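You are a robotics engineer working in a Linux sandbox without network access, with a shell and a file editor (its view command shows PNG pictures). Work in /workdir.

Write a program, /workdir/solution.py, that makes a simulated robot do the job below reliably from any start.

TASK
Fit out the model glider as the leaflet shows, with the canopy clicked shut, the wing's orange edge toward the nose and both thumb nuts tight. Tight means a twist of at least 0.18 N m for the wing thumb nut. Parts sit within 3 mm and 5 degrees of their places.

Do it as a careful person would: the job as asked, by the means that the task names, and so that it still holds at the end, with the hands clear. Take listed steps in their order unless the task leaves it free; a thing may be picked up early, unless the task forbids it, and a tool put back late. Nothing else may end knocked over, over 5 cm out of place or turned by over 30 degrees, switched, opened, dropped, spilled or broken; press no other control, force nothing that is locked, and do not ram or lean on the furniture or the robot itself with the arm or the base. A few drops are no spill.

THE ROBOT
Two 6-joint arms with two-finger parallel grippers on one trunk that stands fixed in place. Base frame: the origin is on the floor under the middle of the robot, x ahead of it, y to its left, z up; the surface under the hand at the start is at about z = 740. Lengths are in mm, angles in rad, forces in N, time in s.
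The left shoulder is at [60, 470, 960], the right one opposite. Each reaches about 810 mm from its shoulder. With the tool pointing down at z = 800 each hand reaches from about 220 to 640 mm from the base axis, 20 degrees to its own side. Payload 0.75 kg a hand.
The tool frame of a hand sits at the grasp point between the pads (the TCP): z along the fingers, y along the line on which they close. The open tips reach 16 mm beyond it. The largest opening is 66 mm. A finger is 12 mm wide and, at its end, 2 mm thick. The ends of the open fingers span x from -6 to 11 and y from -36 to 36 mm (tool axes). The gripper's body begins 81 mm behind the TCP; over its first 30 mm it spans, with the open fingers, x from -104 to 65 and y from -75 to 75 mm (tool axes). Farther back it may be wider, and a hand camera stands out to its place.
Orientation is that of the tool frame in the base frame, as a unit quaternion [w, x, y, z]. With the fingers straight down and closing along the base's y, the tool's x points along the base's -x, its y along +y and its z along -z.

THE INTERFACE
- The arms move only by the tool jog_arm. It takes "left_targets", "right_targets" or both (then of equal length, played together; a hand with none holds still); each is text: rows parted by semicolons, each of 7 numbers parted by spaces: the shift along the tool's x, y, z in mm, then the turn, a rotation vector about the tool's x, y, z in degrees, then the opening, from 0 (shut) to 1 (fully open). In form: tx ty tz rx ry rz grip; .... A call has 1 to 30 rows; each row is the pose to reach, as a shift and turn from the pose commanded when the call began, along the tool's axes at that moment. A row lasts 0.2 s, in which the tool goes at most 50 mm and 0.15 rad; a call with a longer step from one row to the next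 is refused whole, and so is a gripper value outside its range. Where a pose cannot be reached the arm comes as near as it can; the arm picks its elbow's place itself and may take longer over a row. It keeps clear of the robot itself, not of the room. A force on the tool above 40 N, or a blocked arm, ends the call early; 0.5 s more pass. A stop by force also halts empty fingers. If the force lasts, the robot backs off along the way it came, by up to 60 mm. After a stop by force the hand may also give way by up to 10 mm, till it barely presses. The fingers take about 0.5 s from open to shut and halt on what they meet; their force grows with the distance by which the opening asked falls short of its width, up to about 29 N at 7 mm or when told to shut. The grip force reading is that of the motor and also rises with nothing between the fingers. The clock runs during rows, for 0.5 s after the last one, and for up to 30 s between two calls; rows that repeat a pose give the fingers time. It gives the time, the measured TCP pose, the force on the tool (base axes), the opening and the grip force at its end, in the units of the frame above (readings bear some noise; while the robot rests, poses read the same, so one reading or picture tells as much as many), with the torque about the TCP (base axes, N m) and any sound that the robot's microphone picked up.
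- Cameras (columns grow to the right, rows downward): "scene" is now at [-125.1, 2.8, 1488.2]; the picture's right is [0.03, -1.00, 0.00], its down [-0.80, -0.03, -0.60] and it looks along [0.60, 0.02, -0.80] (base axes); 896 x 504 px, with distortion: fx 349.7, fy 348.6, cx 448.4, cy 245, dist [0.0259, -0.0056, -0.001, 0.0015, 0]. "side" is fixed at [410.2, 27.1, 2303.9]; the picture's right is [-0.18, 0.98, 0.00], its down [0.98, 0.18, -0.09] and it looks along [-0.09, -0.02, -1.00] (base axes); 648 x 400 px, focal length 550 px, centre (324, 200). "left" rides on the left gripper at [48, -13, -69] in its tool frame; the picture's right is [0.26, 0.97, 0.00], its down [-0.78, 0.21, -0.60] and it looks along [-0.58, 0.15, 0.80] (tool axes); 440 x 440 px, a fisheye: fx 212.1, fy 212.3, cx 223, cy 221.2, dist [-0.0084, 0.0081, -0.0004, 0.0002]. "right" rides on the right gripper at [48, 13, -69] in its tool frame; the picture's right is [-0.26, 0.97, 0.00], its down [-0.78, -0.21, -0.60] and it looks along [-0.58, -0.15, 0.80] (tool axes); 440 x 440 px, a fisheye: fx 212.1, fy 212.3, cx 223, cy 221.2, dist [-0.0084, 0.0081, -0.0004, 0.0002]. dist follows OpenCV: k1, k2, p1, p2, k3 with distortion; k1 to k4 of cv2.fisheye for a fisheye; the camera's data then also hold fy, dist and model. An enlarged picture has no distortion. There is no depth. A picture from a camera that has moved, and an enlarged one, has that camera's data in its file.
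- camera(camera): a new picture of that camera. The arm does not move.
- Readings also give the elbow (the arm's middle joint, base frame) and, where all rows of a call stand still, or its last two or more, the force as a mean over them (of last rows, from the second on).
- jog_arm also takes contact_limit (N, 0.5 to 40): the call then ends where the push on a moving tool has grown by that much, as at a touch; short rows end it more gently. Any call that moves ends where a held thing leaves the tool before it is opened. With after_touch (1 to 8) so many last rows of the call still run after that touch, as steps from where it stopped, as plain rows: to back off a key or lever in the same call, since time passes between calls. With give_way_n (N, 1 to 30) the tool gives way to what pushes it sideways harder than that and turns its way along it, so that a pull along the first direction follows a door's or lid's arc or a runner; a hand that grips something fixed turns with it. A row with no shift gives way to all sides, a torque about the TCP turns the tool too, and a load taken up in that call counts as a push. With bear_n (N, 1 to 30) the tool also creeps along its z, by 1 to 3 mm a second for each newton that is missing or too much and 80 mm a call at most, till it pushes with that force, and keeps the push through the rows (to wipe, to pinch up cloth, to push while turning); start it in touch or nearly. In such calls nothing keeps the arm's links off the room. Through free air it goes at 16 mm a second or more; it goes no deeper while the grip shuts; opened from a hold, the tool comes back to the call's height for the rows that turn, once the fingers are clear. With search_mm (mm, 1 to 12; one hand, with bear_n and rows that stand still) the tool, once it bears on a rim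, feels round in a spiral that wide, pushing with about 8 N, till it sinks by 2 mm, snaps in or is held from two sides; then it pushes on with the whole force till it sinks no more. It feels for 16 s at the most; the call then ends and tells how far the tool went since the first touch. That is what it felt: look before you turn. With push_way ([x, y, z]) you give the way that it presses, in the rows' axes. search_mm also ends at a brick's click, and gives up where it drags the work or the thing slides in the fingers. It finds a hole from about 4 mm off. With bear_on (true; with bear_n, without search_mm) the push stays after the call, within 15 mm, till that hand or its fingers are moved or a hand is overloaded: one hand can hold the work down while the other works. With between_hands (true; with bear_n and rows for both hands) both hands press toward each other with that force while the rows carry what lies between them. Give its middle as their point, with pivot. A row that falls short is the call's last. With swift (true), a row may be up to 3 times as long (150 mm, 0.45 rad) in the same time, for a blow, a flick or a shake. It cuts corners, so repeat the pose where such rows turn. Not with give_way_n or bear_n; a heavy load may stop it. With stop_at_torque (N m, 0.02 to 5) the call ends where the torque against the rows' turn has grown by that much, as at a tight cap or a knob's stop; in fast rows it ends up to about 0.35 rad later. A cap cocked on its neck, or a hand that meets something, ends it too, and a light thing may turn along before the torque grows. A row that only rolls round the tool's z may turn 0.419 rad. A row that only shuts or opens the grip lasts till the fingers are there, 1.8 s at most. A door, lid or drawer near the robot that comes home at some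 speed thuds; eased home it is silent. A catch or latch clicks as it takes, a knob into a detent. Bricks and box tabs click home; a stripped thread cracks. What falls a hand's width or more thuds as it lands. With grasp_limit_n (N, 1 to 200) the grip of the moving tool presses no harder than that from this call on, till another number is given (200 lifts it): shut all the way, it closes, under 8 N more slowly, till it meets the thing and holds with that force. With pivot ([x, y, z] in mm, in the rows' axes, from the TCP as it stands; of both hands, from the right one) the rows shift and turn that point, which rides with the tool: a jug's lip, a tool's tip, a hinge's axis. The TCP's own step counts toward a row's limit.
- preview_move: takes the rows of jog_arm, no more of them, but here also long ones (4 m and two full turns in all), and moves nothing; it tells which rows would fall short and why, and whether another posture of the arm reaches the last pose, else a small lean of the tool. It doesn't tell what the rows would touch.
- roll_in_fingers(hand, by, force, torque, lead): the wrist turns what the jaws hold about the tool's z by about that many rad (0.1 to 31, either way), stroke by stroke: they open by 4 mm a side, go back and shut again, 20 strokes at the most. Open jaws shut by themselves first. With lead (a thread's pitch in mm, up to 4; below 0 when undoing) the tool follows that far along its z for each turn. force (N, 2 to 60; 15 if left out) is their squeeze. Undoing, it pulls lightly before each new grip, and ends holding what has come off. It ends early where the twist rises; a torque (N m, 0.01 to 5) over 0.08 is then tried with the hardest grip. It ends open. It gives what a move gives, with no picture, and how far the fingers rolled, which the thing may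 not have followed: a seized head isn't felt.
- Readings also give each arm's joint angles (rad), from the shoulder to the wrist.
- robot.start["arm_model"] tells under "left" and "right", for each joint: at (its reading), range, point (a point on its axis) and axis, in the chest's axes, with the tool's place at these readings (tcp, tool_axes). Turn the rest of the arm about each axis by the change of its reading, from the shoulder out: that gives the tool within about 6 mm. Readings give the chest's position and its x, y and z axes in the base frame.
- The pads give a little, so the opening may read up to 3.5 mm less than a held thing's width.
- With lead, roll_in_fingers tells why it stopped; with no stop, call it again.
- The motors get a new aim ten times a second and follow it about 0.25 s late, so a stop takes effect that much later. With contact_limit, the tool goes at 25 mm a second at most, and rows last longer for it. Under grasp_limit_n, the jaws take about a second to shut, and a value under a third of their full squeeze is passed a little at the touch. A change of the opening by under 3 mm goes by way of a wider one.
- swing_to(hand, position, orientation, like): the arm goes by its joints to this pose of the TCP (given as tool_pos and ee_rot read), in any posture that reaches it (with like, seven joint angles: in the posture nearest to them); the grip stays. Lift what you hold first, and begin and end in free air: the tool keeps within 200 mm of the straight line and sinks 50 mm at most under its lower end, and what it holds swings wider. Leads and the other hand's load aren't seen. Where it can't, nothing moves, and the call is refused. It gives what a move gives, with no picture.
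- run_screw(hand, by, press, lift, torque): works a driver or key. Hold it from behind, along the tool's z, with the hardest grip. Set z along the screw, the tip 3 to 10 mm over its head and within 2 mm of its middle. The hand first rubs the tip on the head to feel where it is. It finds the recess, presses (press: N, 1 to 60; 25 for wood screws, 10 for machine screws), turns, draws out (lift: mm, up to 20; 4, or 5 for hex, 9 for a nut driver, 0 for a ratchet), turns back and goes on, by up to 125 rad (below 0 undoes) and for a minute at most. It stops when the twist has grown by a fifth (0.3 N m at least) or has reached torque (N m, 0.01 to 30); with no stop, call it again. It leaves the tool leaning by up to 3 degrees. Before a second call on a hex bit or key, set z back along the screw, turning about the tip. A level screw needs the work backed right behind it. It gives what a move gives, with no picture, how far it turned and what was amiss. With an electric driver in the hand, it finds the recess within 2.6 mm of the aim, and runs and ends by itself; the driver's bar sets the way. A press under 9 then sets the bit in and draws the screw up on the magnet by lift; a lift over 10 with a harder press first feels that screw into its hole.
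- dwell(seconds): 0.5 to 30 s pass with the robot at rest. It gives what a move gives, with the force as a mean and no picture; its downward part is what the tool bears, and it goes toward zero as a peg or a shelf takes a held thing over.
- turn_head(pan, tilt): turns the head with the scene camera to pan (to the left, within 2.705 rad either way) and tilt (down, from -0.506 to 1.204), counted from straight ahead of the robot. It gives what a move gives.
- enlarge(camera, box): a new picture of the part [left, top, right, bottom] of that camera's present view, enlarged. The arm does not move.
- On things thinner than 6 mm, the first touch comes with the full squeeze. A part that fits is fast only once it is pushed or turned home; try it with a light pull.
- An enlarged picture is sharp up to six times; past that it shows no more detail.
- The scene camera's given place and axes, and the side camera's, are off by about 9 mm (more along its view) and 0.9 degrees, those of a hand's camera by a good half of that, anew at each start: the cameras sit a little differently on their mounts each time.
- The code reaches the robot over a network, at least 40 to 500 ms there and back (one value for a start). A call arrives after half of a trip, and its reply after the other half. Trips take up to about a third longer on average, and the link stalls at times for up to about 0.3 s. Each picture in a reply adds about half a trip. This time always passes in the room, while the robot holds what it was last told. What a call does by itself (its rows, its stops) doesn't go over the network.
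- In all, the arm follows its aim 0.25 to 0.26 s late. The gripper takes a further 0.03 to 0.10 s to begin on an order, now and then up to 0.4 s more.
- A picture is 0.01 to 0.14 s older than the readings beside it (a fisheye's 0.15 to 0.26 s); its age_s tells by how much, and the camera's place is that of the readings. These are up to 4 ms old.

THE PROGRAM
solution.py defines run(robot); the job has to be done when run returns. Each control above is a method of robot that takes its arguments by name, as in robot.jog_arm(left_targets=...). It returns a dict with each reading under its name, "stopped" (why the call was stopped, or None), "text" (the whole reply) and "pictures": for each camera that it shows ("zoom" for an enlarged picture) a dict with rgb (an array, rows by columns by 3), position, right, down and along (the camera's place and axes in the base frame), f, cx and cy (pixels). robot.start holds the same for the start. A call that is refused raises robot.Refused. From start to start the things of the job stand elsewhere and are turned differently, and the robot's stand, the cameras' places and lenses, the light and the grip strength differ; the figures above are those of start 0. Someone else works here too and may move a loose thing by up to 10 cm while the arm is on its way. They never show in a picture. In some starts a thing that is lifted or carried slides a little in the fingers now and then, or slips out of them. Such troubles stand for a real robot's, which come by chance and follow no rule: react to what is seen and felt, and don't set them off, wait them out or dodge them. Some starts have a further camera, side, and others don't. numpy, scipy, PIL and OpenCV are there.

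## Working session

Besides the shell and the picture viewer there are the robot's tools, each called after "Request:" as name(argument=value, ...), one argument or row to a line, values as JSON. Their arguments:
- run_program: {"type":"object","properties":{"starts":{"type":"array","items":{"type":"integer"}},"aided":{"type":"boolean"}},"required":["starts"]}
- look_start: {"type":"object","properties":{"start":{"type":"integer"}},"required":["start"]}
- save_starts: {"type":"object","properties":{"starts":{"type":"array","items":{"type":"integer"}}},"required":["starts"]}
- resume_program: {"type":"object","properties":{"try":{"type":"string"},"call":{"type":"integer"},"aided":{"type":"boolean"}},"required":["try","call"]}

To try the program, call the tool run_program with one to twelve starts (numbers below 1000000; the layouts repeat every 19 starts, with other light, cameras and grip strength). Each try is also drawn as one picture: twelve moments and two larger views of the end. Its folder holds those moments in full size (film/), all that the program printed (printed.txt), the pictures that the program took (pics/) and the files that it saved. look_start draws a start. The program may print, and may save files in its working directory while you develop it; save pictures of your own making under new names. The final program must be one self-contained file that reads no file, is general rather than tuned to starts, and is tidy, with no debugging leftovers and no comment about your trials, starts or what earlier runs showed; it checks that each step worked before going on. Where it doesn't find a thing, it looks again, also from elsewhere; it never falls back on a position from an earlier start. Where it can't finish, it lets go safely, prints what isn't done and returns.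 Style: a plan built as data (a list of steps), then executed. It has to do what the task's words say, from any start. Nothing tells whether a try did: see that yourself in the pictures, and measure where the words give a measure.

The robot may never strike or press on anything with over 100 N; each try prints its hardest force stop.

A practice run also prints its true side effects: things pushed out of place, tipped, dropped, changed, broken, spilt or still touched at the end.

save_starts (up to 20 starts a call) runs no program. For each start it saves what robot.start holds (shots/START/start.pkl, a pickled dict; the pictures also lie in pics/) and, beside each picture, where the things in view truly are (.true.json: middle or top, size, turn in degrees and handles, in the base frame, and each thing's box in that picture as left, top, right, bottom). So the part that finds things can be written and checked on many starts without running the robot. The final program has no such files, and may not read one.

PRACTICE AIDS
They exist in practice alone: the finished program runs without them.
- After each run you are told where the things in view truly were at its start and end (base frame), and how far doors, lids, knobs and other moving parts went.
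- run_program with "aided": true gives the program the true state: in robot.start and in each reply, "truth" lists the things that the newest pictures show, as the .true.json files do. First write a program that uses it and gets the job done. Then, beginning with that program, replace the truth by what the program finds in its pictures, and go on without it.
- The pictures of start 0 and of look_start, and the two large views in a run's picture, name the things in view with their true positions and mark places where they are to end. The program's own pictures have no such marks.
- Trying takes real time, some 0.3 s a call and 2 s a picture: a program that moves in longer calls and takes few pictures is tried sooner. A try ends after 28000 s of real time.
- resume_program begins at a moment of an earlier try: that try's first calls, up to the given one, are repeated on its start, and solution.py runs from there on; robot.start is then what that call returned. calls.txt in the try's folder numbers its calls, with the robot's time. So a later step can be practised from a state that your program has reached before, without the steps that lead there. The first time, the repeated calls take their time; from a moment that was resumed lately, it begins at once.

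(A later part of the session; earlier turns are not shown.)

```bash
cd /workdir && ls -la . src dev && wc -l src/*.py dev/*.py
```

```text
.:
total 108
drwxr-xr-x  9 agent agent  4096 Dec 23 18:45 .
drwxr-xr-x 22 root  root   4096 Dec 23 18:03 ..
drwxr-xr-x  2 agent agent  4096 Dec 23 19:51 dev
drwxr-xr-x  2 agent agent  4096 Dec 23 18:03 pics
drwxr-xr-x 17 agent agent  4096 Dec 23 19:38 runs
drwxr-xr-x 21 agent agent  4096 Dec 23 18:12 shots
-rw-r--r--  1 agent agent 66445 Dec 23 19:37 solution.py
drwxr-xr-x  2 agent agent  4096 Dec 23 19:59 src
drwxr-xr-x  3 agent agent  4096 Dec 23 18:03 start0
drwxr-xr-x  3 agent agent  4096 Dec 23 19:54 w

dev:
total 120
drwxr-xr-x 2 agent agent 4096 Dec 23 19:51 .
drwxr-xr-x 9 agent agent 4096 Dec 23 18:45 ..
-rw-r--r-- 1 agent agent 3478 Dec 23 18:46 ba.py
-rw-r--r-- 1 agent agent 1845 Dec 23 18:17 base.py
-rw-r--r-- 1 agent agent  211 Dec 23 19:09 build.py
-rw-r--r-- 1 agent agent  495 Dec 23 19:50 draw.py
-rw-r--r-- 1 agent agent 1472 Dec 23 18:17 e1.py
-rw-r--r-- 1 agent agent 1649 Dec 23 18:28 e2.py
-rw-r--r-- 1 agent agent 2209 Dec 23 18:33 e3.py
-rw-r--r-- 1 agent agent 3248 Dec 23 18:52 e4.py
-rw-r--r-- 1 agent agent 6831 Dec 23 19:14 e5.py
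-rw-r--r-- 1 agent agent 1151 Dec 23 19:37 e6.py
-rw-r--r-- 1 agent agent 3163 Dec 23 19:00 fing.py
-rw-r--r-- 1 agent agent 2386 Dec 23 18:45 geo.py
-rw-r--r-- 1 agent agent 4210 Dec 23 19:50 harness.py
-rw-r--r-- 1 agent agent 2612 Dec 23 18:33 kin0.py
-rw-r--r-- 1 agent agent  409 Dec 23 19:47 ld.py
-rwxr-xr-x 1 agent agent  296 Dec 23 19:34 lg.sh
-rw-r--r-- 1 agent agent  443 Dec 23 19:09 lib.py
-rw-r--r-- 1 agent agent 1955 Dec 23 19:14 mock.py
-rw-r--r-- 1 agent agent  708 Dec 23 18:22 mont.py
-rw-r--r-- 1 agent agent 4640 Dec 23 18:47 par0.py
-rw-r--r-- 1 agent agent  727 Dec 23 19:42 plot.py
-rw-r--r-- 1 agent agent 1333 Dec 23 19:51 replay.py
-rw-r--r-- 1 agent agent  810 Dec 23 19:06 t1.py
-rw-r--r-- 1 agent agent 1081 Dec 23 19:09 t2.py
-rw-r--r-- 1 agent agent  727 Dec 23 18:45 vis0.py

src:
total 92
drwxr-xr-x 2 agent agent  4096 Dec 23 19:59 .
drwxr-xr-x 9 agent agent  4096 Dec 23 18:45 ..
-rw-r--r-- 1 agent agent  7604 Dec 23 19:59 a_geometry.py
-rw-r--r-- 1 agent agent  5751 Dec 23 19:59 b_models.py
-rw-r--r-- 1 agent agent 15102 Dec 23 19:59 c_vision.py
-rw-r--r-- 1 agent agent 13928 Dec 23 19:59 d_arm.py
-rw-r--r-- 1 agent agent  7423 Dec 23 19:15 e_parts.py
-rw-r--r-- 1 agent agent  8018 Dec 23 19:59 f_world.py
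-rw-r--r-- 1 agent agent  6405 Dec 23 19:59 h_routes.py
-rw-r--r-- 1 agent agent  8716 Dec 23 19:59 i_finding.py
   211 src/a_geometry.py
   111 src/b_models.py
   279 src/c_vision.py
   287 src/d_arm.py
   149 src/e_parts.py
   139 src/f_world.py
   117 src/h_routes.py
   165 src/i_finding.py
    53 dev/ba.py
    36 dev/base.py
     4 dev/build.py
    11 dev/draw.py
    34 dev/e1.py
    34 dev/e2.py
    28 dev/e3.py
    57 dev/e4.py
    88 dev/e5.py
    21 dev/e6.py
    56 dev/fing.py
    39 dev/geo.py
    71 dev/harness.py
    47 dev/kin0.py
     8 dev/ld.py
     8 dev/lib.py
    30 dev/mock.py
    13 dev/mont.py
    56 dev/par0.py
     9 dev/plot.py
    24 dev/replay.py
    17 dev/t1.py
    15 dev/t2.py
    13 dev/vis0.py
  2230 total
```

```bash
cd /workdir && cat src/a_geometry.py src/b_models.py
```

```text
"""Fits out the model glider as the leaflet shows.

The kit, its parts and the grippers are described as convex solids. Fitting their edges to the
pictures tells where the parts lie, how they sit in the fingers and where the hands truly are.
Lengths are in mm. The kit frame has its origin in the middle of the board's top, x away from the
robot, y toward the glider's nose and z up.
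"""
import itertools
import re
from collections import namedtuple

import cv2
import numpy as np
from scipy.linalg import block_diag
from scipy.spatial import ConvexHull
from scipy.spatial.transform import Rotation

X, Y, Z = np.eye(3)
DEG = np.pi / 180


# ---------------------------------------------------------------- rigid motions

def skew(v):
    return np.array([[0, -v[2], v[1]], [v[2], 0, -v[0]], [-v[1], v[0], 0.0]])


def rotation(vector):
    return cv2.Rodrigues(np.asarray(vector, float))[0]


def rotvec(R):
    return Rotation.from_matrix(R[:3, :3]).as_rotvec()


def pose(R=None, p=(0, 0, 0)):
    T = np.eye(4)
    if R is not None:
        T[:3, :3] = R[:3, :3]
    T[:3, 3] = p
    return T


def shift(*p):
    return pose(None, np.ravel(p))


def turn(axis, angle):
    return pose(rotation(np.asarray(axis, float) * angle))


def inverse(T):
    return pose(T[:3, :3].T, -T[:3, :3].T @ T[:3, 3])


def apply(T, points):
    return np.asarray(points, float) @ T[:3, :3].T + T[:3, 3]


def nudge(T, twist):
    """T shifted by twist[:3] and turned about its own origin by twist[3:], in the outer axes."""
    return pose(rotation(twist[3:]) @ T[:3, :3], T[:3, 3] + twist[:3])


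def twist_between(A, B):
    """The twist that nudges A onto B."""
    return np.r_[B[:3, 3] - A[:3, 3], rotvec(B[:3, :3] @ A[:3, :3].T)]


def raised(T, by):
    return shift(0, 0, by) @ T


def unit(v):
    return v / np.maximum(np.linalg.norm(v, axis=-1, keepdims=True), 1e-12)


def angle_between(a, b):
    return float(np.arccos(np.clip(unit(a) @ unit(b), -1, 1)))


def swing_onto(a, b):
    """The least rotation that takes direction a to direction b."""
    axis = np.cross(a, b)
    if np.linalg.norm(axis) < 1e-9:
        axis = np.cross(a, np.eye(3)[np.argmin(np.abs(a))])
    return rotation(unit(axis) * angle_between(a, b))


def wrap(angle, period=2 * np.pi):
    return (angle + period / 2) % period - period / 2


# ---------------------------------------------------------------- solids

def rounded(corners, radius, steps=3):
    """Outline of a convex polygon (anticlockwise) with its corners rounded."""
    corners = np.asarray(corners, float)
    radii = np.broadcast_to(radius, len(corners))
    outline = []
    for before, here, after, r in zip(np.roll(corners, 1, 0), corners, np.roll(corners, -1, 0), radii):
        a, b = unit(here - before), unit(after - here)
        start = np.arctan2(-a[0], a[1])
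        bend = wrap(np.arctan2(-b[0], b[1]) - start)
        centre = here + unit(b - a) * r / np.cos(bend / 2)
        angles = start + bend * np.linspace(0, 1, steps + 1 if r else 1)
        outline += list(centre + r * np.c_[np.cos(angles), np.sin(angles)])
    return np.array(outline)


def inset(outline, by):
    a = unit(outline - np.roll(outline, 1, 0))
    b = np.roll(a, -1, 0)
    inward = np.c_[-(a + b)[:, 1], (a + b)[:, 0]] / (1 + (a * b).sum(1, keepdims=True))
    return outline + by * inward


def slab(outline, z0, z1, below=0.0, above=0.0):
    """Corners of a prism whose lower and upper edges are rounded."""
    def levels(z, r, inward):
        angles = np.array([0, 0.5, 1] if r else [0]) * np.pi / 2
        return [(z + inward * r * (1 - np.sin(t)), r * (1 - np.cos(t))) for t in angles]
    outline = np.asarray(outline, float)
    return np.vstack([np.c_[inset(outline, by), np.full(len(outline), z)]
                      for z, by in levels(z0, below, 1) + levels(z1, above, -1)])


def rectangle(x0, x1, y0, y1):
    return np.array([(x0, y0), (x1, y0), (x1, y1), (x0, y1)], float)


def box(x0, x1, y0, y1, z0, z1, radius=0.0):
    if not radius:
        return slab(rectangle(x0, x1, y0, y1), z0, z1)
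    return slab(rounded(rectangle(x0, x1, y0, y1), radius * 1.01, 2), z0, z1, radius, radius)


def lathe(profile, at=(0, 0, 0), axis=Z, sides=20):
    """Corners of a convex body of revolution, from (height, radius) pairs."""
    angles = np.arange(sides) * 2 * np.pi / sides
    points = np.vstack([np.c_[r * np.cos(angles), r * np.sin(angles), np.full(sides, h)] for h, r in profile])
    return points @ swing_onto(Z, axis).T + at


def disc(at, radius):
    return lathe([(-0.3, radius), (0.05, radius)], at, sides=16)


class Solid:
    """A convex solid of one material."""

    def __init__(self, material, corners):
        self.material = material
        self.corners = np.asarray(corners, float)
        self.hull = ConvexHull(self.corners)
        self.planes = self.hull.equations[np.unique(self.hull.equations.round(4) + 0.0, axis=0, return_index=True)[1]]
        self.middle = (self.corners.min(0) + self.corners.max(0)) / 2
        self.radius = np.linalg.norm(self.corners - self.middle, axis=1).max()

    def edges(self):
        """Yields both ends of each edge and the normals of the faces beside it."""
        normals = self.hull.equations[:, :3]
        for face, (ends, others) in enumerate(zip(self.hull.simplices, self.hull.neighbors)):
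            for k, other in enumerate(others):
                if face < other and normals[face] @ normals[other] < 0.99999:
                    yield ends[k - 1], ends[k - 2], normals[face], normals[other]


class Shape:
    """A rigid set of solids, with its edges cut into short pieces."""

    def __init__(self, *solids):
        self.solids = [Solid(material, corners) for material, corners in solids]
        self.corners = np.vstack([s.corners for s in self.solids])
        self.middles = np.array([s.middle for s in self.solids])
        self.radii = np.array([s.radius for s in self.solids])
        pieces, normals, first = [], [], 0
        for number, solid in enumerate(self.solids):
            for i, j, one, other in solid.edges():
                count = int(np.linalg.norm(solid.corners[i] - solid.corners[j]) / 15) + 1
                for k in range(count):
                    pieces.append((number, first + i, first + j, k / count, (k + 1) / count))
                    normals.append((one, other))
            first += len(solid.corners)
        pieces = np.array(pieces)
        self.edge_solid = pieces[:, 0].astype(int)
        self.edge_ends = pieces[:, 1:3].astype(int)
        self.edge_span = pieces[:, 3:]
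        self.edge_normals = np.array(normals)
        self.edge_sharp = (self.edge_normals[:, 0] * self.edge_normals[:, 1]).sum(1) < np.cos(55 * DEG)

    def along_edges(self, pieces, fraction):
        a, b = self.corners[self.edge_ends[pieces].T]
        low, high = self.edge_span[pieces].T
        return a + (b - a) * (low + (high - low) * fraction)[:, None]

    def depth_inside(self, points, margin):
        """How deep the deepest of the points lies in the shape grown by margin."""
        deepest = 0.0
        near = np.linalg.norm(points[:, None] - self.middles, axis=2) < self.radii + margin
        for k in np.flatnonzero(near.any(0)):
            planes = self.solids[k].planes
            deepest = max(deepest, margin - (points[near[:, k]] @ planes[:, :3].T + planes[:, 3]).max(1).min())
        return deepest


class Body:
    """A shape at a pose. Bodies that are only masks hide others and are not fitted themselves."""

    def __init__(self, shape, T, mask=False):
        self.shape, self.T, self.mask = shape, T, mask
# ---------------------------------------------------------------- the kit and the hands

COLOURS = dict(wood=(200, 160, 100), table=(150, 143, 136), white=(220, 215, 205), grey=(70, 70, 70),
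               black=(35, 33, 32), hole=(25, 22, 20), finger=(22, 20, 18), orange=(205, 90, 30),
               red=(170, 35, 30), blue=(55, 85, 160), green=(50, 120, 65), gold=(200, 165, 75))
FISHEYE_FIELD = 1.06
TABLE_HEIGHT = 740
BOARD_HALF = np.array([135, 430])
BOARD_THICKNESS = 12

TABLE = Shape(("table", box(-400, 400, -700, 700, -40, -BOARD_THICKNESS - 0.01)))
BOARD = Shape(
    ("wood", box(-135, 135, -429.5, 429.5, -BOARD_THICKNESS, 0, 1.5)),
    *[("black", box(-128, -72, y - 5, y + 5, 0, 10, 1)) for y in (-110, 110)],
    *[("black", box(x - 5, x + 5, -295, -245, 0, 10, 1)) for x in (0, 80)],
    ("grey", box(-110, -70, -410, -310, 0, 10)),
    *[("hole", disc((-90, y, 10), 5.1)) for y in (-390, -330)],
    ("black", box(75, 105, 310, 322, 0, 50, 1.5)),
    ("steel", lathe([(322, 5.5), (344, 5.5)], (90, 0, 34), Y, 12)))

DECK = 75
AXIS = 57.7


def below_deck(corners):
    return np.minimum(corners, (np.inf, np.inf, DECK - 0.3))


FUSELAGE = Shape(
    ("grey", box(-45, 45, -70, 110, 0, 14, 1.5)),
    ("black", box(-6, 6, -5, 50, 14, 40, 1)),
    ("white", below_deck(lathe([(-30, 23.8), (153.5, 23.8), (172, 16.1)], (0, 0, AXIS), Y, 32))),
    ("white", below_deck(np.vstack([lathe([(-30, 23)], (0, 0, AXIS), Y), lathe([(-84, 10)], (0, 0, 63), Y)]))),
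    ("white", np.vstack([lathe([(-84, 10)], (0, 0, 63), Y), lathe([(-180, 8)], (0, 0, 64), Y)])),
    ("steel", lathe([(172, 6), (195, 6), (196, 5)], (0, 0, AXIS), Y)),
    ("white", box(-21.5, 21.5, 30, 152, DECK - 8, DECK - 0.2)),
    *[("white", box(x, x + 3, 41, 148, DECK - 0.2, 82.8)) for x in (-16.5, 13.5)],
    *[("white", box(-13.5, 13.5, y, y + 3, DECK - 0.2, 82.8)) for y in (41, 73, 117, 145)],
    ("white", box(-46, 46, -34, 24, 69, DECK, 1.5)),
    *[("steel", lathe([(DECK, 3), (98, 3), (99, 2)], (x, -5, 0), sides=12)) for x in (-30, 30)],
    ("white", box(-14, 14, -178, -128, 68, DECK, 1.5)),
    *[("steel", lathe([(DECK, 2.5), (94, 2.5), (95, 1.5)], (0, y, 0), sides=12)) for y in (-165, -141)])

WING = Shape(
    ("white", slab(rounded([(-60, -28.2), (60, -28.2), (180, -12.3), (180, 28), (-180, 28), (-180, -12.3)],
                           [0, 0, 11.6, 18.8, 18.8, 11.6]), 0, 9, 2.9, 2.9)),
    ("orange", box(-157.5, 157.5, 19, 28.3, -0.3, 9.3, 2)),
    *[("orange", box(x, x + 24, -15, 21, 8, 9.2)) for x in (-132, 108)],
    *[("hole", disc((x, 0, 9), 3.3)) for x in (-30, 30)],
    *[("hole", disc((x, 8, 9), 4.2)) for x in (-152, 152)])
TAILPLANE = Shape(
    ("white", slab(rounded(rectangle(-65, 65, -23, 23), 11.6), 0, 8, 2.4, 2.4)),
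    *[("hole", disc((0, y, z), 2.6)) for y in (-12, 12) for z in (0.25, 8)])
FIN = Shape(
    ("orange", box(-6.4, 6.4, -23, 23, 0, 13.5)),
    ("orange", slab(rounded([(-23, 12.5), (23, 12.5), (-6, 75), (-30, 75)], [0, 0, 3.6, 3.6]),
                    -3.2, 3.2, 1.5, 1.5)[:, [2, 0, 1]]))
NOSE = Shape(
    ("orange", lathe([(0, 16.1), (16.4, 16.1), (26, 15.3), (36, 12.9), (45, 8.6), (51.4, 2.8)], sides=24)),
    ("hole", disc((0, 0, 0.25), 6.3)))
CANOPY = Shape(("black", slab(rounded(rectangle(-20, 20, -57, 57), 8.5), 0, 32, 0, 7)))
NUT = Shape(
    ("red", lathe([(5, 12.9), (15, 12.9)], sides=24)),
    ("red", lathe([(0, 7), (5, 7)], sides=12)),
    *[("hole", disc((0, 0, z), 3.2)) for z in (0.25, 15)])
SENSOR = Shape(
    ("steel", lathe([(0, 4), (8, 4)], sides=12)),
    ("steel", lathe([(8, 9.8), (20, 9.8)], sides=6)),
    ("steel", lathe([(20, 8), (29, 8), (30, 7)], sides=16)),
    ("green", lathe([(22, 8.15), (29, 8.15)], sides=16)),
    ("brass", lathe([(30, 3), (36, 3)], sides=12)))


def block(material, length):
    return Shape((material, box(-13, 13, -length / 2, length / 2, 0, 24)))


# A hand's pose is that of the point midway between its fingertips, with the tool's axes.
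TIP = shift(3.6, 0, 15)


def frustum(near, far):
    """Corners between two cross-sections of a finger, each as (x0, x1, y0, y1, z) in the tool frame."""
    return np.array([(x, y, s[4]) for s in (near, far) for x in s[:2] for y in s[2:4]]) - TIP[:3, 3]


FINGER = frustum((-1.3, 8.6, 0, 1.6, 16), (-20.4, 18.5, 5.2, 24, -35))
KNUCKLE = frustum((-20.5, 18.6, 5.1, 24.1, -34), (-30, 32, 6, 29, -48)), frustum((-30, 32, 6, 29, -48), (-27, 27, 7, 29, -81))


def finger_pair(gap, *solids):
    return Shape(*[("finger", (corners + (0, gap / 2, 0)) * (1, side, 1)) for corners in solids for side in (-1, 1)])


def skin(corners, spacing):
    """Points on the surface of a solid with eight corners that are ordered like those of a frustum."""
    c = np.reshape(corners, (2, 2, 2, 3))
    counts = [int(np.linalg.norm(np.diff(c, axis=k), axis=-1).max() / spacing) + 2 for k in range(3)]
    grid = np.stack(np.meshgrid(*[np.linspace(0, 1, n) for n in counts], indexing="ij"), -1).reshape(-1, 3)
    a, b, d = (np.c_[1 - t, t] for t in grid[((grid == 0) | (grid == 1)).any(1)].T)
    return np.einsum("ni,nj,nk,ijkc->nc", a, b, d, c)


FINGER_SKIN = skin(frustum((-1.3, 8.6, 0, 1.6, 16), (-8.8, 12.5, 2, 10.4, -4)), 5)
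SHANK_SKIN = np.vstack([skin(frustum((-8.8, 12.5, 2, 10.4, -4), (-20.4, 18.5, 5.2, 24, -35)), 10),
                        skin(KNUCKLE[1], 14)])
BODY_SKIN = np.vstack([skin(frustum((-30, 30, -75, 75, -79), (-38, 38, -75, 75, -115)), 20),
                       skin(frustum((44, 67, -24, 24, -66), (44, 69, -24, 24, -92)), 20),
                       skin(frustum((-108, -68, -23, 23, -96), (-122, -40, -23, 23, -145)), 20),
                       skin(frustum((-45, 35, -35, 35, -130), (-45, 45, -40, 40, -235)), 30)])
BACKDROP = Shape(("table", box(-900, 900, -900, 900, 150, 160)))
```

```bash
cd /workdir && cat src/c_vision.py
```

```text
# ---------------------------------------------------------------- pictures

CHANNELS = np.array([[0.33, 0.34, 0.33], [0.9, -0.9, 0.0], [0.0, 0.9, -0.9]], np.float32)


class View:
    """A picture with its lens and the camera's pose in the kit frame."""

    def __init__(self, picture, T=None):
        self.rgb = picture["rgb"]
        self.given = pose(Rotation.from_matrix(np.c_[picture["right"], picture["down"], picture["along"]]).as_matrix(),
                          picture["position"])
        self.T = self.given if T is None else T
        self.focal = np.array([picture["f"], picture.get("fy", picture["f"])], float)
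        self.centre = np.array([picture["cx"], picture["cy"]], float) - 0.5
        self.model = picture.get("model")
        self.dist = np.array(picture.get("dist", [0] * 5), float)
        self.size = np.array(self.rgb.shape[1::-1])
        self.signal = cv2.GaussianBlur(self.rgb.astype(np.float32) @ CHANNELS.T, (0, 0), 0.6)
        self.masks = []

    def pixels(self, points):
        """Pixels of points that are given in the camera's frame."""
        k = self.dist
        if self.model == "fisheye":
            r = np.maximum(np.hypot(points[:, 0], points[:, 1]), 1e-9)
            t = np.arctan2(r, points[:, 2])
            flat = points[:, :2] * (t * np.polyval([k[3], k[2], k[1], k[0], 1], np.minimum(t * t, 2)) / r)[:, None]
        else:
            x, y = np.clip(points[:, :2] / np.maximum(points[:, 2:], 1e-3), -2, 2).T
            r2 = x * x + y * y
            radial = 1 + r2 * (k[0] + r2 * (k[1] + r2 * k[4]))
            flat = np.c_[x * radial + 2 * k[2] * x * y + k[3] * (r2 + 2 * x * x),
                         y * radial + 2 * k[3] * x * y + k[2] * (r2 + 2 * y * y)]
        return flat * self.focal + self.centre

    def project(self, points):
        return self.pixels(apply(inverse(self.T), np.atleast_2d(points)))

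    def rays(self, pixels):
        """Unit directions through pixels, in the kit frame."""
        pixels = np.atleast_2d(pixels).astype(float)
        flat = (pixels - self.centre) / self.focal
        for _ in range(4):
            if self.model == "fisheye":
                t = np.maximum(np.linalg.norm(flat, axis=1, keepdims=True), 1e-9)
                ahead = np.c_[flat * np.sin(t) / t, np.cos(t)]
            else:
                ahead = unit(np.c_[flat, np.ones(len(flat))])
            flat = flat + (pixels - self.pixels(ahead)) / self.focal
        return ahead @ self.T[:3, :3].T

    def at_height(self, pixels, z):
        """Where the rays through pixels meet a level plane."""
        rays = self.rays(pixels)
        return self.T[:3, 3] + rays * ((z - self.T[2, 3]) / np.minimum(rays[:, 2], -1e-3))[:, None]

    def shows(self, pixels, margin=3):
        inside = ((pixels > margin) & (pixels < self.size - 1 - margin)).all(1)
        if self.model == "fisheye":
            inside &= np.linalg.norm((pixels - self.centre) / self.focal, axis=1) < FISHEYE_FIELD
        return inside

    def faces(self, points, margin=3):
        """Which points of the kit frame lie within the picture."""
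        return self.shows(self.project(points), margin) & ((np.atleast_2d(points) - self.T[:3, 3]) @ self.T[:3, 2] > 10)

    def read(self, image, pixels):
        pixels = np.asarray(pixels, np.float32)
        grid = pixels if pixels.ndim == 3 else pixels[None]
        values = cv2.remap(image, grid[..., 0], grid[..., 1], cv2.INTER_LINEAR, borderMode=cv2.BORDER_REPLICATE)
        return values if pixels.ndim == 3 else values[0]


Hits = namedtuple("Hits", "depth body solid colour normal")


def cast(eye, rays, bodies):
    """What each ray from the eye meets first. A body number of -1 stands for nothing."""
    count = len(rays)
    hits = Hits(np.full(count, 1e5), np.full(count, -1), np.full(count, -1), np.full((count, 3), np.nan), np.zeros((count, 3)))
    for number, body in enumerate(bodies):
        origin, ways = apply(inverse(body.T), eye), rays @ body.T[:3, :3]
        toward = body.shape.middles - origin
        ahead = ways @ toward.T
        near = ((toward ** 2).sum(1) - ahead ** 2 < body.shape.radii ** 2) & (ahead > -body.shape.radii)
        for k in np.flatnonzero(near.any(0)):
            solid, which = body.shape.solids[k], np.flatnonzero(near[:, k])
            slope = ways[which] @ solid.planes[:, :3].T + 1e-12
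            reach = -(solid.planes[:, :3] @ origin + solid.planes[:, 3]) / slope
            entries = np.where(slope < 0, reach, -np.inf)
            face = entries.argmax(1)
            enter = entries[np.arange(len(which)), face]
            met = (enter > 0) & (enter < np.where(slope > 0, reach, np.inf).min(1)) & (enter < hits.depth[which])
            which = which[met]
            hits.depth[which], hits.body[which], hits.solid[which] = enter[met], number, k
            hits.colour[which] = COLOURS.get(solid.material, np.nan)
            hits.normal[which] = solid.planes[face[met], :3] @ body.T[:3, :3].T
    return hits


class Edges:
    """Points on the edges of one body that a view should show, and the edges found near them."""

    def __init__(self, view, body, bodies, most=400, spacing=3.0):
        self.view, self.body = view, body
        shape = body.shape
        everything = np.arange(len(shape.edge_solid))
        to_camera = inverse(view.T) @ body.T
        eye = inverse(to_camera)[:3, 3]
        starts, ends = shape.along_edges(everything, 0.0), shape.along_edges(everything, 1.0)
        facing = np.einsum("nij,nj->ni", shape.edge_normals, eye - starts) > 0
        pieces = np.flatnonzero((facing[:, 0] != facing[:, 1]) | (facing.all(1) & shape.edge_sharp))
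        a, b = (view.pixels(apply(to_camera, p[pieces])) for p in (starts, ends))
        lengths = np.linalg.norm(b - a, axis=1) * (view.shows(a) | view.shows(b) | view.shows((a + b) / 2))
        total = np.r_[0, np.cumsum(lengths)]
        marks = np.arange(spacing / 2, total[-1], max(spacing, total[-1] / (2 * most)))
        k = np.searchsorted(total, marks) - 1
        self.pieces, self.fraction = pieces[k], (marks - total[k]) / lengths[k]
        self.points = shape.along_edges(self.pieces, self.fraction)
        tangent = unit(ends - starts)[self.pieces]
        self.uv = view.pixels(apply(to_camera, self.points))
        self.tangent = unit(view.pixels(apply(to_camera, self.points + 0.1 * tangent)) - self.uv)
        self.across = self.tangent[:, ::-1] * (1, -1)
        self.range = np.linalg.norm(self.points - eye, axis=1)
        self.contrast = np.zeros((len(marks), 3))
        self.keep(view.shows(self.uv))
        if len(self.uv):
            self.keep_visible(bodies)
        self.keep(np.linspace(0, len(self.uv) - 1, min(most, len(self.uv))).astype(int))

    def keep(self, which):
        for name in ("pieces", "fraction", "points", "uv", "tangent", "across", "range", "contrast"):
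            setattr(self, name, getattr(self, name)[which])

    def keep_visible(self, bodies):
        """Keeps the points that nothing hides and that have unlike surfaces on their two sides."""
        view, count = self.view, len(self.uv)
        sides = np.vstack([self.uv + 0.8 * self.across, self.uv - 0.8 * self.across, self.uv])
        hits = cast(view.T[:3, 3], view.rays(sides), bodies)
        depth, body, solid, colour, normal = (h.reshape(3, count, *h.shape[1:]) for h in hits)
        own = (body[:2] == bodies.index(self.body)) & (solid[:2] == self.body.shape.edge_solid[self.pieces])
        masked = np.array([b.mask for b in bodies] + [False])[body].any(0)
        lit = np.nan_to_num(colour[:2]) * (0.8 + 0.2 * normal[:2, :, 2:])
        self.contrast = np.where(np.isnan(colour[:2]).any(0), 0, lit[0] - lit[1]) @ CHANNELS.T
        unlike = (~(colour[0] == colour[1]).all(1) & ((solid[0] != solid[1]) | (body[0] != body[1]))
                  | ((normal[0] * normal[1]).sum(1) < 0.7) | (np.abs(depth[0] - depth[1]) > 8))
        dark = (colour[:2].max(2) < 60).all(0)
        self.keep(own.any(0) & ~masked & ~dark & unlike & (depth[2] > self.range - 0.7))

    def search(self, reach):
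        """Finds up to four steps in the picture across each point, within reach pixels."""
        offsets = np.arange(-reach - 1.0, reach + 1.1, 0.5)
        line = self.uv[:, None] + self.across[:, None] * offsets[:, None]
        profile = sum(self.view.read(self.view.signal, line + s * self.tangent[:, None]) for s in (-1.3, 0, 1.3)) / 3
        slope = profile[:, 2:] - profile[:, :-2]
        size = np.linalg.norm(slope, axis=2)
        expected = np.linalg.norm(self.contrast, axis=1, keepdims=True)
        agreement = np.einsum("nkc,nc->nk", unit(slope), unit(self.contrast))
        merit = np.where(expected > 45, np.clip(0.4 + agreement, 0, 1), 0.8) * size
        left, mid, right = size[:, :-2], size[:, 1:-1], size[:, 2:]
        merit = np.where((mid >= left) & (mid > right), merit[:, 1:-1], 0)
        place = offsets[2:-2] + 0.25 * np.clip((right - left) / np.maximum(2 * mid - left - right, 1e-6), -1, 1)
        best = np.argsort(-merit, axis=1)[:, :4]
        merit = np.take_along_axis(merit, best, 1)
        strength = merit ** 2 / (merit ** 2 + np.maximum(5, 0.08 * expected) ** 2) * (merit / (merit[:, :1] + 1e-6)) ** 0.25
        return np.take_along_axis(place, best, 1), np.where(merit > 2.5, strength, 0) * np.where(expected > 45, 1, 0.8)

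    def slopes(self, unknowns):
        """How the points move across their edges, in pixels, with the twist of each unknown."""
        points = apply(self.body.T, self.points)
        moves = np.stack([((self.view.project(points + 0.05 * axis) - self.uv) * self.across).sum(1) for axis in (X, Y, Z)], 1) / 0.05
        return np.hstack([((self.body in u.things) - (self.view in u.things))
                          * np.c_[moves, np.cross(points - u.things[0].T[:3, 3], moves)] for u in unknowns])

    def noise(self):
        return np.hypot(0.8, 0.35 * self.view.focal[0] / self.range)

    def matches(self):
        """For each point, how well it lies on an edge of the picture."""
        if not len(self.uv):
            return np.zeros(0)
        found, strength = self.search(3)
        return (strength / (1 + (found / (1.5 * self.noise()[:, None])) ** 2) ** 2).max(1)

    def support(self):
        """The share of the expected edges that the picture shows."""
        weights = np.where(np.linalg.norm(self.contrast, axis=1) > 45, 1, 0.5)
        return float(self.matches() @ weights / max(weights.sum(), 10))


Unknown = namedtuple("Unknown", "things prior information")


def spread(shift_mm, turn_deg, axes=np.eye(3)):
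    """The information matrix of a pose that is known to about so many mm and degrees along given axes."""
    both = np.kron(np.eye(2), axes[:3, :3])
    return both @ np.diag(np.r_[np.broadcast_to(shift_mm, 3), np.broadcast_to(turn_deg, 3) * DEG] ** -2.0) @ both.T


def unknown(things, information):
    """Views or bodies that move as one, expected where the first of them is now."""
    return Unknown(things, things[0].T.copy(), information)


class Matching:
    """The task of laying edge points on the edges found near them, linear in the twists of the unknowns.

    Priors have long tails, so that a clear picture can overrule them.
    """
    OVERLAP = 4.0

    def __init__(self, edges, unknowns, reach):
        self.reach = reach
        self.found, self.strength = (np.vstack(a).astype(np.float32) for a in zip(*(e.search(reach) for e in edges)))
        self.slopes = np.vstack([e.slopes(unknowns) for e in edges])
        self.noise = np.concatenate([e.noise() for e in edges]).astype(np.float32)
        self.home = np.concatenate([twist_between(u.things[0].T, u.prior) for u in unknowns])
        self.information = block_diag(*[u.information for u in unknowns])

    def nearest(self, steps, tolerance, some=slice(None)):
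        """For each step and point: the distance to the likeliest edge, its closeness, and its worth."""
        apart = self.found[some] - (steps @ self.slopes[some].T).astype(np.float32)[..., None]
        closeness = 1 / (1 + (apart / np.maximum(tolerance, self.noise[some])[:, None]) ** 2)
        worth = self.strength[some] * closeness
        best = worth.argmax(2)[..., None]
        return [np.take_along_axis(a, best, 2)[..., 0] for a in (apart, closeness, worth)]

    def surprise(self, steps):
        away = steps - self.home
        return (away @ self.information * away).reshape(len(steps), -1, 6).sum(2)

    def score(self, steps, tolerance, some=slice(None)):
        worth = self.nearest(steps, tolerance, some)[2].mean(1) * len(self.noise) / (2 * self.OVERLAP)
        return worth - 5 * np.log1p(self.surprise(steps) / 4).sum(1)

    def starts(self, count):
        """The best of many random steps that keep the points within reach."""
        random = np.random.default_rng(0)
        within = self.slopes.T @ self.slopes / len(self.slopes) / (0.6 * self.reach) ** 2
        steps = np.vstack([random.standard_normal((400, len(within))) @ np.linalg.cholesky(np.linalg.inv(self.information / wide + within)).T
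                           for wide in (1, 3, 9)])
        some = slice(None, None, len(self.noise) // 200 + 1)
        return steps[np.argsort(-self.score(steps, self.reach / 5, some))[:count]]

    def solve(self, tries):
        """The best twists of the unknowns, and the information that the edges give about them."""
        steps = np.zeros((1, len(self.home)))
        if tries:
            steps = np.vstack([steps, self.starts(tries)])
        for tolerance in np.geomspace(max(self.reach / 4, 1.5), self.reach / 12, 7).astype(np.float32):
            apart, closeness, worth = self.nearest(steps, tolerance)
            weighted = self.slopes.T * (worth * closeness / np.maximum(tolerance, self.noise) ** 2 / self.OVERLAP)[:, None]
            seen = weighted @ self.slopes
            prior = self.information * np.repeat(np.minimum(1, 10 / (4 + self.surprise(steps))), 6, 1)[..., None]
            steps = steps + np.linalg.solve(seen + prior, weighted @ apart[..., None] + prior @ (self.home - steps)[..., None])[..., 0]
        best = self.score(steps, tolerance).argmax()
        return steps[best], seen[best]


def fit(sights, unknowns, reaches, tries=16):
    """Moves the unknowns till the bodies' edges lie on those in the pictures.

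    A sight is a view, the bodies whose edges count in it, and all bodies that may hide them.
    Returns the information that the pictures gave about the unknowns.
    """
    seen = np.zeros((6 * len(unknowns),) * 2)
    for reach in reaches:
        edges = [Edges(view, body, bodies) for view, counted, bodies in sights for body in counted]
        edges = [e for e in edges if len(e.uv)]
        if not edges:
            break
        step, seen = Matching(edges, unknowns, reach).solve(tries if reach > 4 else 0)
        for u, twist in zip(unknowns, step.reshape(-1, 6)):
            pivot = shift(u.things[0].T[:3, 3])
            motion = nudge(pivot, twist) @ inverse(pivot)
            for thing in u.things:
                thing.T = motion @ thing.T
    return seen
```

```bash
cd /workdir && cat src/d_arm.py
```

```text
# ---------------------------------------------------------------- arms

UPPER_ARM = np.array([59.55, 0, 300])
FOREARM = 300.0
WRIST_TO_TCP = 199.7
SHOULDER = {"left": np.array([60, 470, 960.0]), "right": np.array([60, -470, 960.0])}
JOINT_SIGNS = {"left": np.array([-1, 1, 1, -1, 1, -1]), "right": np.ones(6)}
# The elbow is kept bent and the wrist away from its singular posture, inside the joints' true ranges.
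JOINT_LOW = np.array([-1.3, -1.0, 0.5, -1.9, 0.35, -2.95])
JOINT_HIGH = np.array([1.7, 1.15, 2.55, 1.9, 2.12, 2.95])
# How far a joint sags, and how far it trails a slow command because of friction.
SAG = np.array([0, 20, 10, 0, 0, 0]) / 1000
TRAIL = np.array([5.7, 13.5, 9, 3, 3, 4.5]) / 1000
JOINT_SETS = np.array(list(itertools.product((0, 1), repeat=6)))
FULL_GAP = 66.0


def spin(axis, angles):
    """Rotations about the y (1) or z (2) axis by an array of angles."""
    R = np.zeros(np.shape(angles) + (3, 3))
    i, j = (axis + 1) % 3, (axis + 2) % 3
    R[..., axis, axis] = 1
    R[..., i, i] = R[..., j, j] = np.cos(angles)
    R[..., j, i] = np.sin(angles)
    R[..., i, j] = -R[..., j, i]
    return R


def forward(side, joints):
    """TCP poses and elbow places in the base frame, for one set of joint angles or for many."""
    q = np.moveaxis(joints * JOINT_SIGNS[side], -1, 0)
    upper = spin(2, q[0]) @ spin(1, q[1])
    fore = upper @ spin(1, q[2])
    elbow = SHOULDER[side] + upper @ UPPER_ARM
    T = np.zeros(q.shape[1:] + (4, 4))
    T[..., :3, :3] = fore @ spin(2, q[3]) @ spin(1, q[4]) @ spin(2, q[5])
    T[..., :3, 3] = elbow + FOREARM * fore[..., 2] + WRIST_TO_TCP * T[..., :3, 2]
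    T[..., 3, 3] = 1
    return T, elbow


def backward(side, T):
    """Joint angles for TCP poses in the base frame. For poses out of reach the arm points at them."""
    x, y, z = np.moveaxis(T[..., :3, 3] - WRIST_TO_TCP * T[..., :3, 2] - SHOULDER[side], -1, 0)
    length, lead = np.linalg.norm(UPPER_ARM), np.arctan2(UPPER_ARM[0], UPPER_ARM[2])
    bend = np.arccos(np.clip((x * x + y * y + z * z - length ** 2 - FOREARM ** 2) / (2 * length * FOREARM), -1, 0.98))
    waist = np.arctan2(y, x)
    lift = np.arctan2(np.hypot(x, y), z) - np.arctan2(FOREARM * np.sin(bend), length + FOREARM * np.cos(bend))
    M = np.swapaxes(spin(2, waist) @ spin(1, lift + bend), -1, -2) @ T[..., :3, :3]
    wrist = np.arctan2(M[..., 1, 2], M[..., 0, 2]), np.arccos(np.clip(M[..., 2, 2], -1, 1)), np.arctan2(M[..., 2, 1], -M[..., 2, 0])
    return np.stack([waist, lift - lead, bend + lead, *wrist], -1) * JOINT_SIGNS[side]


def joint_room(joints):
    """How far, in rad, joint angles stay from the nearest limit."""
    return np.minimum(joints - JOINT_LOW, JOINT_HIGH - joints).min(-1)


def screw(twist):
    return pose(rotation(twist[3:]), twist[:3])


class Calibration:
    """A Kalman filter over what stands between an arm's readings and its true pose in the kit frame.

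    The state holds the base's error, the joints' offsets, their play at the present posture and the
    error of the camera's mount.
    """
    BASE, OFFSETS, PLAY, MOUNT = (slice(k, k + 6) for k in range(0, 24, 6))
    PLAY_SPREAD = np.array([1.2, 1.5, 2, 3, 3, 3]) / 1000

    def __init__(self, side, base, mount):
        self.side, self.first_base, self.mount = side, base, mount
        self.state = np.zeros(24)
        self.covariance = np.diag(np.r_[16, 16, 5, np.array([0.4, 0.4, 1.2, 1, 1.2, 1.2, 2.5, 2.5, 2.5]) * DEG,
                                        self.PLAY_SPREAD, 0.3, 0.3, 0.4, np.full(3, 0.35 * DEG)] ** 2)

    def base(self):
        return screw(self.state[self.BASE]) @ self.first_base

    def offsets(self):
        return self.state[self.OFFSETS] + self.state[self.PLAY]

    def hand(self, joints):
        return self.base() @ forward(self.side, joints + self.offsets())[0] @ TIP

    def joints(self, T):
        return backward(self.side, inverse(self.base()) @ T @ inverse(TIP)) - self.offsets()

    def camera_in_hand(self):
        return screw(self.state[self.MOUNT]) @ self.mount

    def camera(self, joints):
        return self.hand(joints) @ self.camera_in_hand()

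    def slopes(self, joints):
        here, state, columns = self.camera(joints), self.state, []
        for step in np.eye(24) * 1e-5:
            self.state = state + step
            columns.append(twist_between(here, self.camera(joints)) / 1e-5)
        self.state = state
        return np.array(columns).T

    def doubt(self, joints):
        """The covariance of the camera's pose."""
        J = self.slopes(joints)
        return J @ self.covariance @ J.T

    def moved(self, distance):
        """The play of the joints is drawn anew as they move by so many rad."""
        kept = np.ones(24)
        kept[self.PLAY] = np.exp(-0.03 - distance / 0.3)
        self.state = self.state * kept
        self.covariance = self.covariance * np.outer(kept, kept)
        self.covariance[self.PLAY, self.PLAY] += np.diag(self.PLAY_SPREAD ** 2 * (1 - kept[self.PLAY] ** 2))

    def learn(self, joints, camera, covariance):
        """Takes in where the camera was seen to be, as a fit that began from this filter's belief."""
        change = twist_between(self.camera(joints), camera)
        self.covariance = self.covariance * max(1, (4 + change @ np.linalg.solve(self.doubt(joints), change)) / 10)
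        for _ in range(2):
            J = self.slopes(joints)
            gain = self.covariance @ J.T @ np.linalg.inv(J @ self.covariance @ J.T)
            self.state = self.state + gain @ twist_between(self.camera(joints), camera)
        self.covariance = self.covariance - gain @ (J @ self.covariance @ J.T - covariance) @ gain.T


class Trouble(Exception):
    """Something went otherwise than planned."""


class Hand:
    """One arm with its gripper. Joint angles are as read; poses are true ones in the kit frame.

    The arm takes only moves relative to its last command, so the hand keeps a belief about that
    command, its aim, and corrects it whenever the readings show how far the joints trail.
    """

    def __init__(self, robot, side):
        self.robot, self.side = robot, side
        self.calibration = None
        self.holding = self.hold = None
        self.take_readings(robot.start)
        self.given_mount = inverse(self.read_pose) @ View(robot.start["pictures"][side]).given
        self.set_lead(np.zeros(6))
        self.opening = FULL_GAP
        self.sounds = []

    def take_readings(self, reply):
        def reading(name):
            return np.array(reply[f"{self.side}_{name}"], float)
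        self.read_pose = pose(Rotation.from_quat(np.roll(reading("ee_rot"), -1)).as_matrix(), reading("tool_pos"))
        self.joints = backward(self.side, self.read_pose)
        self.gap = float(reading("finger_gap"))
        self.force = reading("mean force" if f"{self.side}_mean force" in reply else "wrist_force")

    def pose(self):
        return self.calibration.hand(self.joints)

    def held_pose(self):
        return self.pose() @ self.hold

    def as_read(self, way):
        """A direction of the kit frame in the base axes of the readings."""
        return self.read_pose[:3, :3] @ self.pose()[:3, :3].T @ way

    def resistance(self, way):
        """The force that the hand meets along a direction."""
        return float(-self.force @ self.as_read(way))

    def lead(self):
        return backward(self.side, self.aim) + SAG - self.joints

    def set_lead(self, lead):
        self.aim = forward(self.side, self.joints - SAG + lead)[0]

    def note_trailing(self, ways, least):
        """In free air a joint that has just moved trails by at least a share of its friction."""
        lead = self.lead()
        self.set_lead(np.where(ways, ways * np.clip(ways * lead, least * TRAIL, TRAIL), np.clip(lead, -TRAIL, TRAIL)))

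    def call(self, tool, **arguments):
        """Runs a tool that moves this arm. Returns why it was stopped, if it was."""
        before = self.joints
        reply = getattr(self.robot, tool)(**arguments)
        self.take_readings(reply)
        self.calibration.moved(np.abs(self.joints - before))
        self.sounds += re.findall(r"\w+", str(reply.get("heard", "")))
        if reply["stopped"] or tool != "jog_arm" or "bear_n" in arguments:
            self.set_lead(np.zeros(6))
        return reply["stopped"]

    def command(self, aims, opening=None, rest=0, **options):
        """Plays commanded TCP poses as rows. The grip changes with the first of them."""
        self.opening = self.opening if opening is None else float(np.clip(opening, 0, FULL_GAP))
        aims = list(aims) + [aims[-1]] * rest
        for first in range(0, len(aims), 30):
            batch = aims[first:first + 30]
            rows = [np.r_[D[:3, 3], rotvec(D) / DEG, self.opening / FULL_GAP] for D in inverse(self.aim) @ batch]
            text = "; ".join(" ".join(f"{v:.3f}" for v in row) for row in rows)
            self.aim = batch[-1]
            stopped = self.call("jog_arm", **{f"{self.side}_targets": text}, **options)
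            if stopped:
                return stopped
        return None

    def rows_through(self, commands, step):
        """Evenly spaced poses along a path of joint angles, none too far from the one before."""
        marks = np.linspace(0, len(commands) - 1, 20 * (len(commands) - 1) + 1)
        fine = np.stack([np.interp(marks, np.arange(len(commands)), q) for q in np.transpose(commands)], 1)
        T = forward(self.side, fine)[0]
        turns = np.linalg.norm(np.diff(T[:, :3, :3], axis=0), axis=(1, 2)) / np.sqrt(2)
        effort = np.r_[0, np.cumsum(np.maximum(np.linalg.norm(np.diff(T[:, :3, 3], axis=0), axis=1) / step, turns / 0.135))]
        rows = np.linspace(0, effort[-1], int(effort[-1]) + 2)[1:]
        return list(forward(self.side, np.stack([np.interp(rows, effort, q) for q in fine.T], 1))[0])

    def follow(self, *legs, step=45.0, free=True, **options):
        """Goes along paths of joint angles, leading each joint by what it sags and trails."""
        rows, before, commands = [], self.joints, [backward(self.side, self.aim)]
        lead, ways = np.clip(self.lead(), -TRAIL, TRAIL), np.zeros(6)
        for leg in legs:
            commands = commands[-1:]
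            for after in leg:
                way = np.sign(after - before) * (np.abs(after - before) > 0.002)
                lead, ways = np.where(way, way * TRAIL * (1 if step < 10 else 0.8), lead), np.where(way, way, ways)
                commands += [before + 0.1 * (after - before) - SAG + lead, after - SAG + lead]
                before = after
            rows += self.rows_through(commands, step)
        start = self.joints
        stopped = self.command(rows, **options)
        if free and not stopped:
            self.note_trailing(ways * (np.abs(self.joints - start) > 0.004), 0.5)
        return stopped

    def line(self, start, end):
        """Joint angles along a straight line."""
        twist = twist_between(start, end)
        count = int(max(np.linalg.norm(twist[:3]) / 20, np.linalg.norm(twist[3:]) / 0.1)) + 1
        return self.calibration.joints(np.array([nudge(start, twist * (k + 1) / count) for k in range(count)]))

    def go(self, *targets, **options):
        legs = [self.line(a, b) for a, b in zip((self.pose(),) + targets, targets)]
        if joint_room(np.vstack(legs)).min() < -0.25:
            raise Trouble(f"the {self.side} hand can't reach that far")
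        return self.follow(*legs, **options)

    def miss(self, target, way):
        """The twist to a target, weighted by what matters on a move along the way, and the weights."""
        weights = block_diag(np.eye(3) - 0.6 * np.outer(way, way), np.eye(3) * 0.7 / DEG)
        return weights @ twist_between(self.pose(), target), weights

    def creep(self, target, way=Z, free=True):
        """A small exact move. Joints whose reversal would do more harm than good are left still."""
        miss, weights = self.miss(target, way)
        here, lead = self.pose(), self.lead()
        J = weights @ np.array([twist_between(here, T) for T in self.calibration.hand(self.joints + 1e-5 * np.eye(6))]).T / 1e-5
        changes = np.linalg.pinv(J * JOINT_SETS[:, None]) @ miss * JOINT_SETS
        doubts = (0.2 * np.abs(np.sign(changes) * TRAIL - lead) + 0.04 * np.abs(changes)) * JOINT_SETS * np.linalg.norm(J, axis=0)
        change = changes[(((changes @ J.T - miss) ** 2).sum(1) + (doubts ** 2).sum(1)).argmin()]
        start, lead = self.joints, np.where(change, np.sign(change) * TRAIL, lead)
        commands = [backward(self.side, self.aim), start + 0.2 * change - SAG + lead, start + change - SAG + lead]
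        stopped = self.command(self.rows_through(commands, 3 if free else 2), rest=1 if free else 2)
        if free and not stopped:
            self.note_trailing(np.sign(change) * ((self.joints - start) * np.sign(change) > 0.0015), 0.85)

    def settle(self, target, way=Z, within=0.5, tries=4):
        """Creeps on till the readings put the hand at the target."""
        for _ in range(tries):
            if np.linalg.norm(self.miss(target, way)[0]) < within:
                break
            self.creep(target, way)

    def push(self, way, distance, **options):
        """Moves the command on along a direction, whatever the hand meets."""
        steps = np.linspace(0, distance, int(abs(distance) / 2) + 2)[1:]
        return self.command([shift(self.as_read(way) * s) @ self.aim for s in steps], rest=2, **options)

    def relax(self):
        """Takes the load off a hand that leans on something, without moving it."""
        for _ in range(5):
            if np.linalg.norm(self.force * (0.4, 0.4, 1)) < 3:
                break
            self.command([shift(np.clip(self.force / (3, 3, 2), -12, 12)) @ self.aim], rest=2)
        self.set_lead(np.zeros(6))

    def grip(self, opening, **options):
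        return self.command([self.aim], opening=opening, **options)
```

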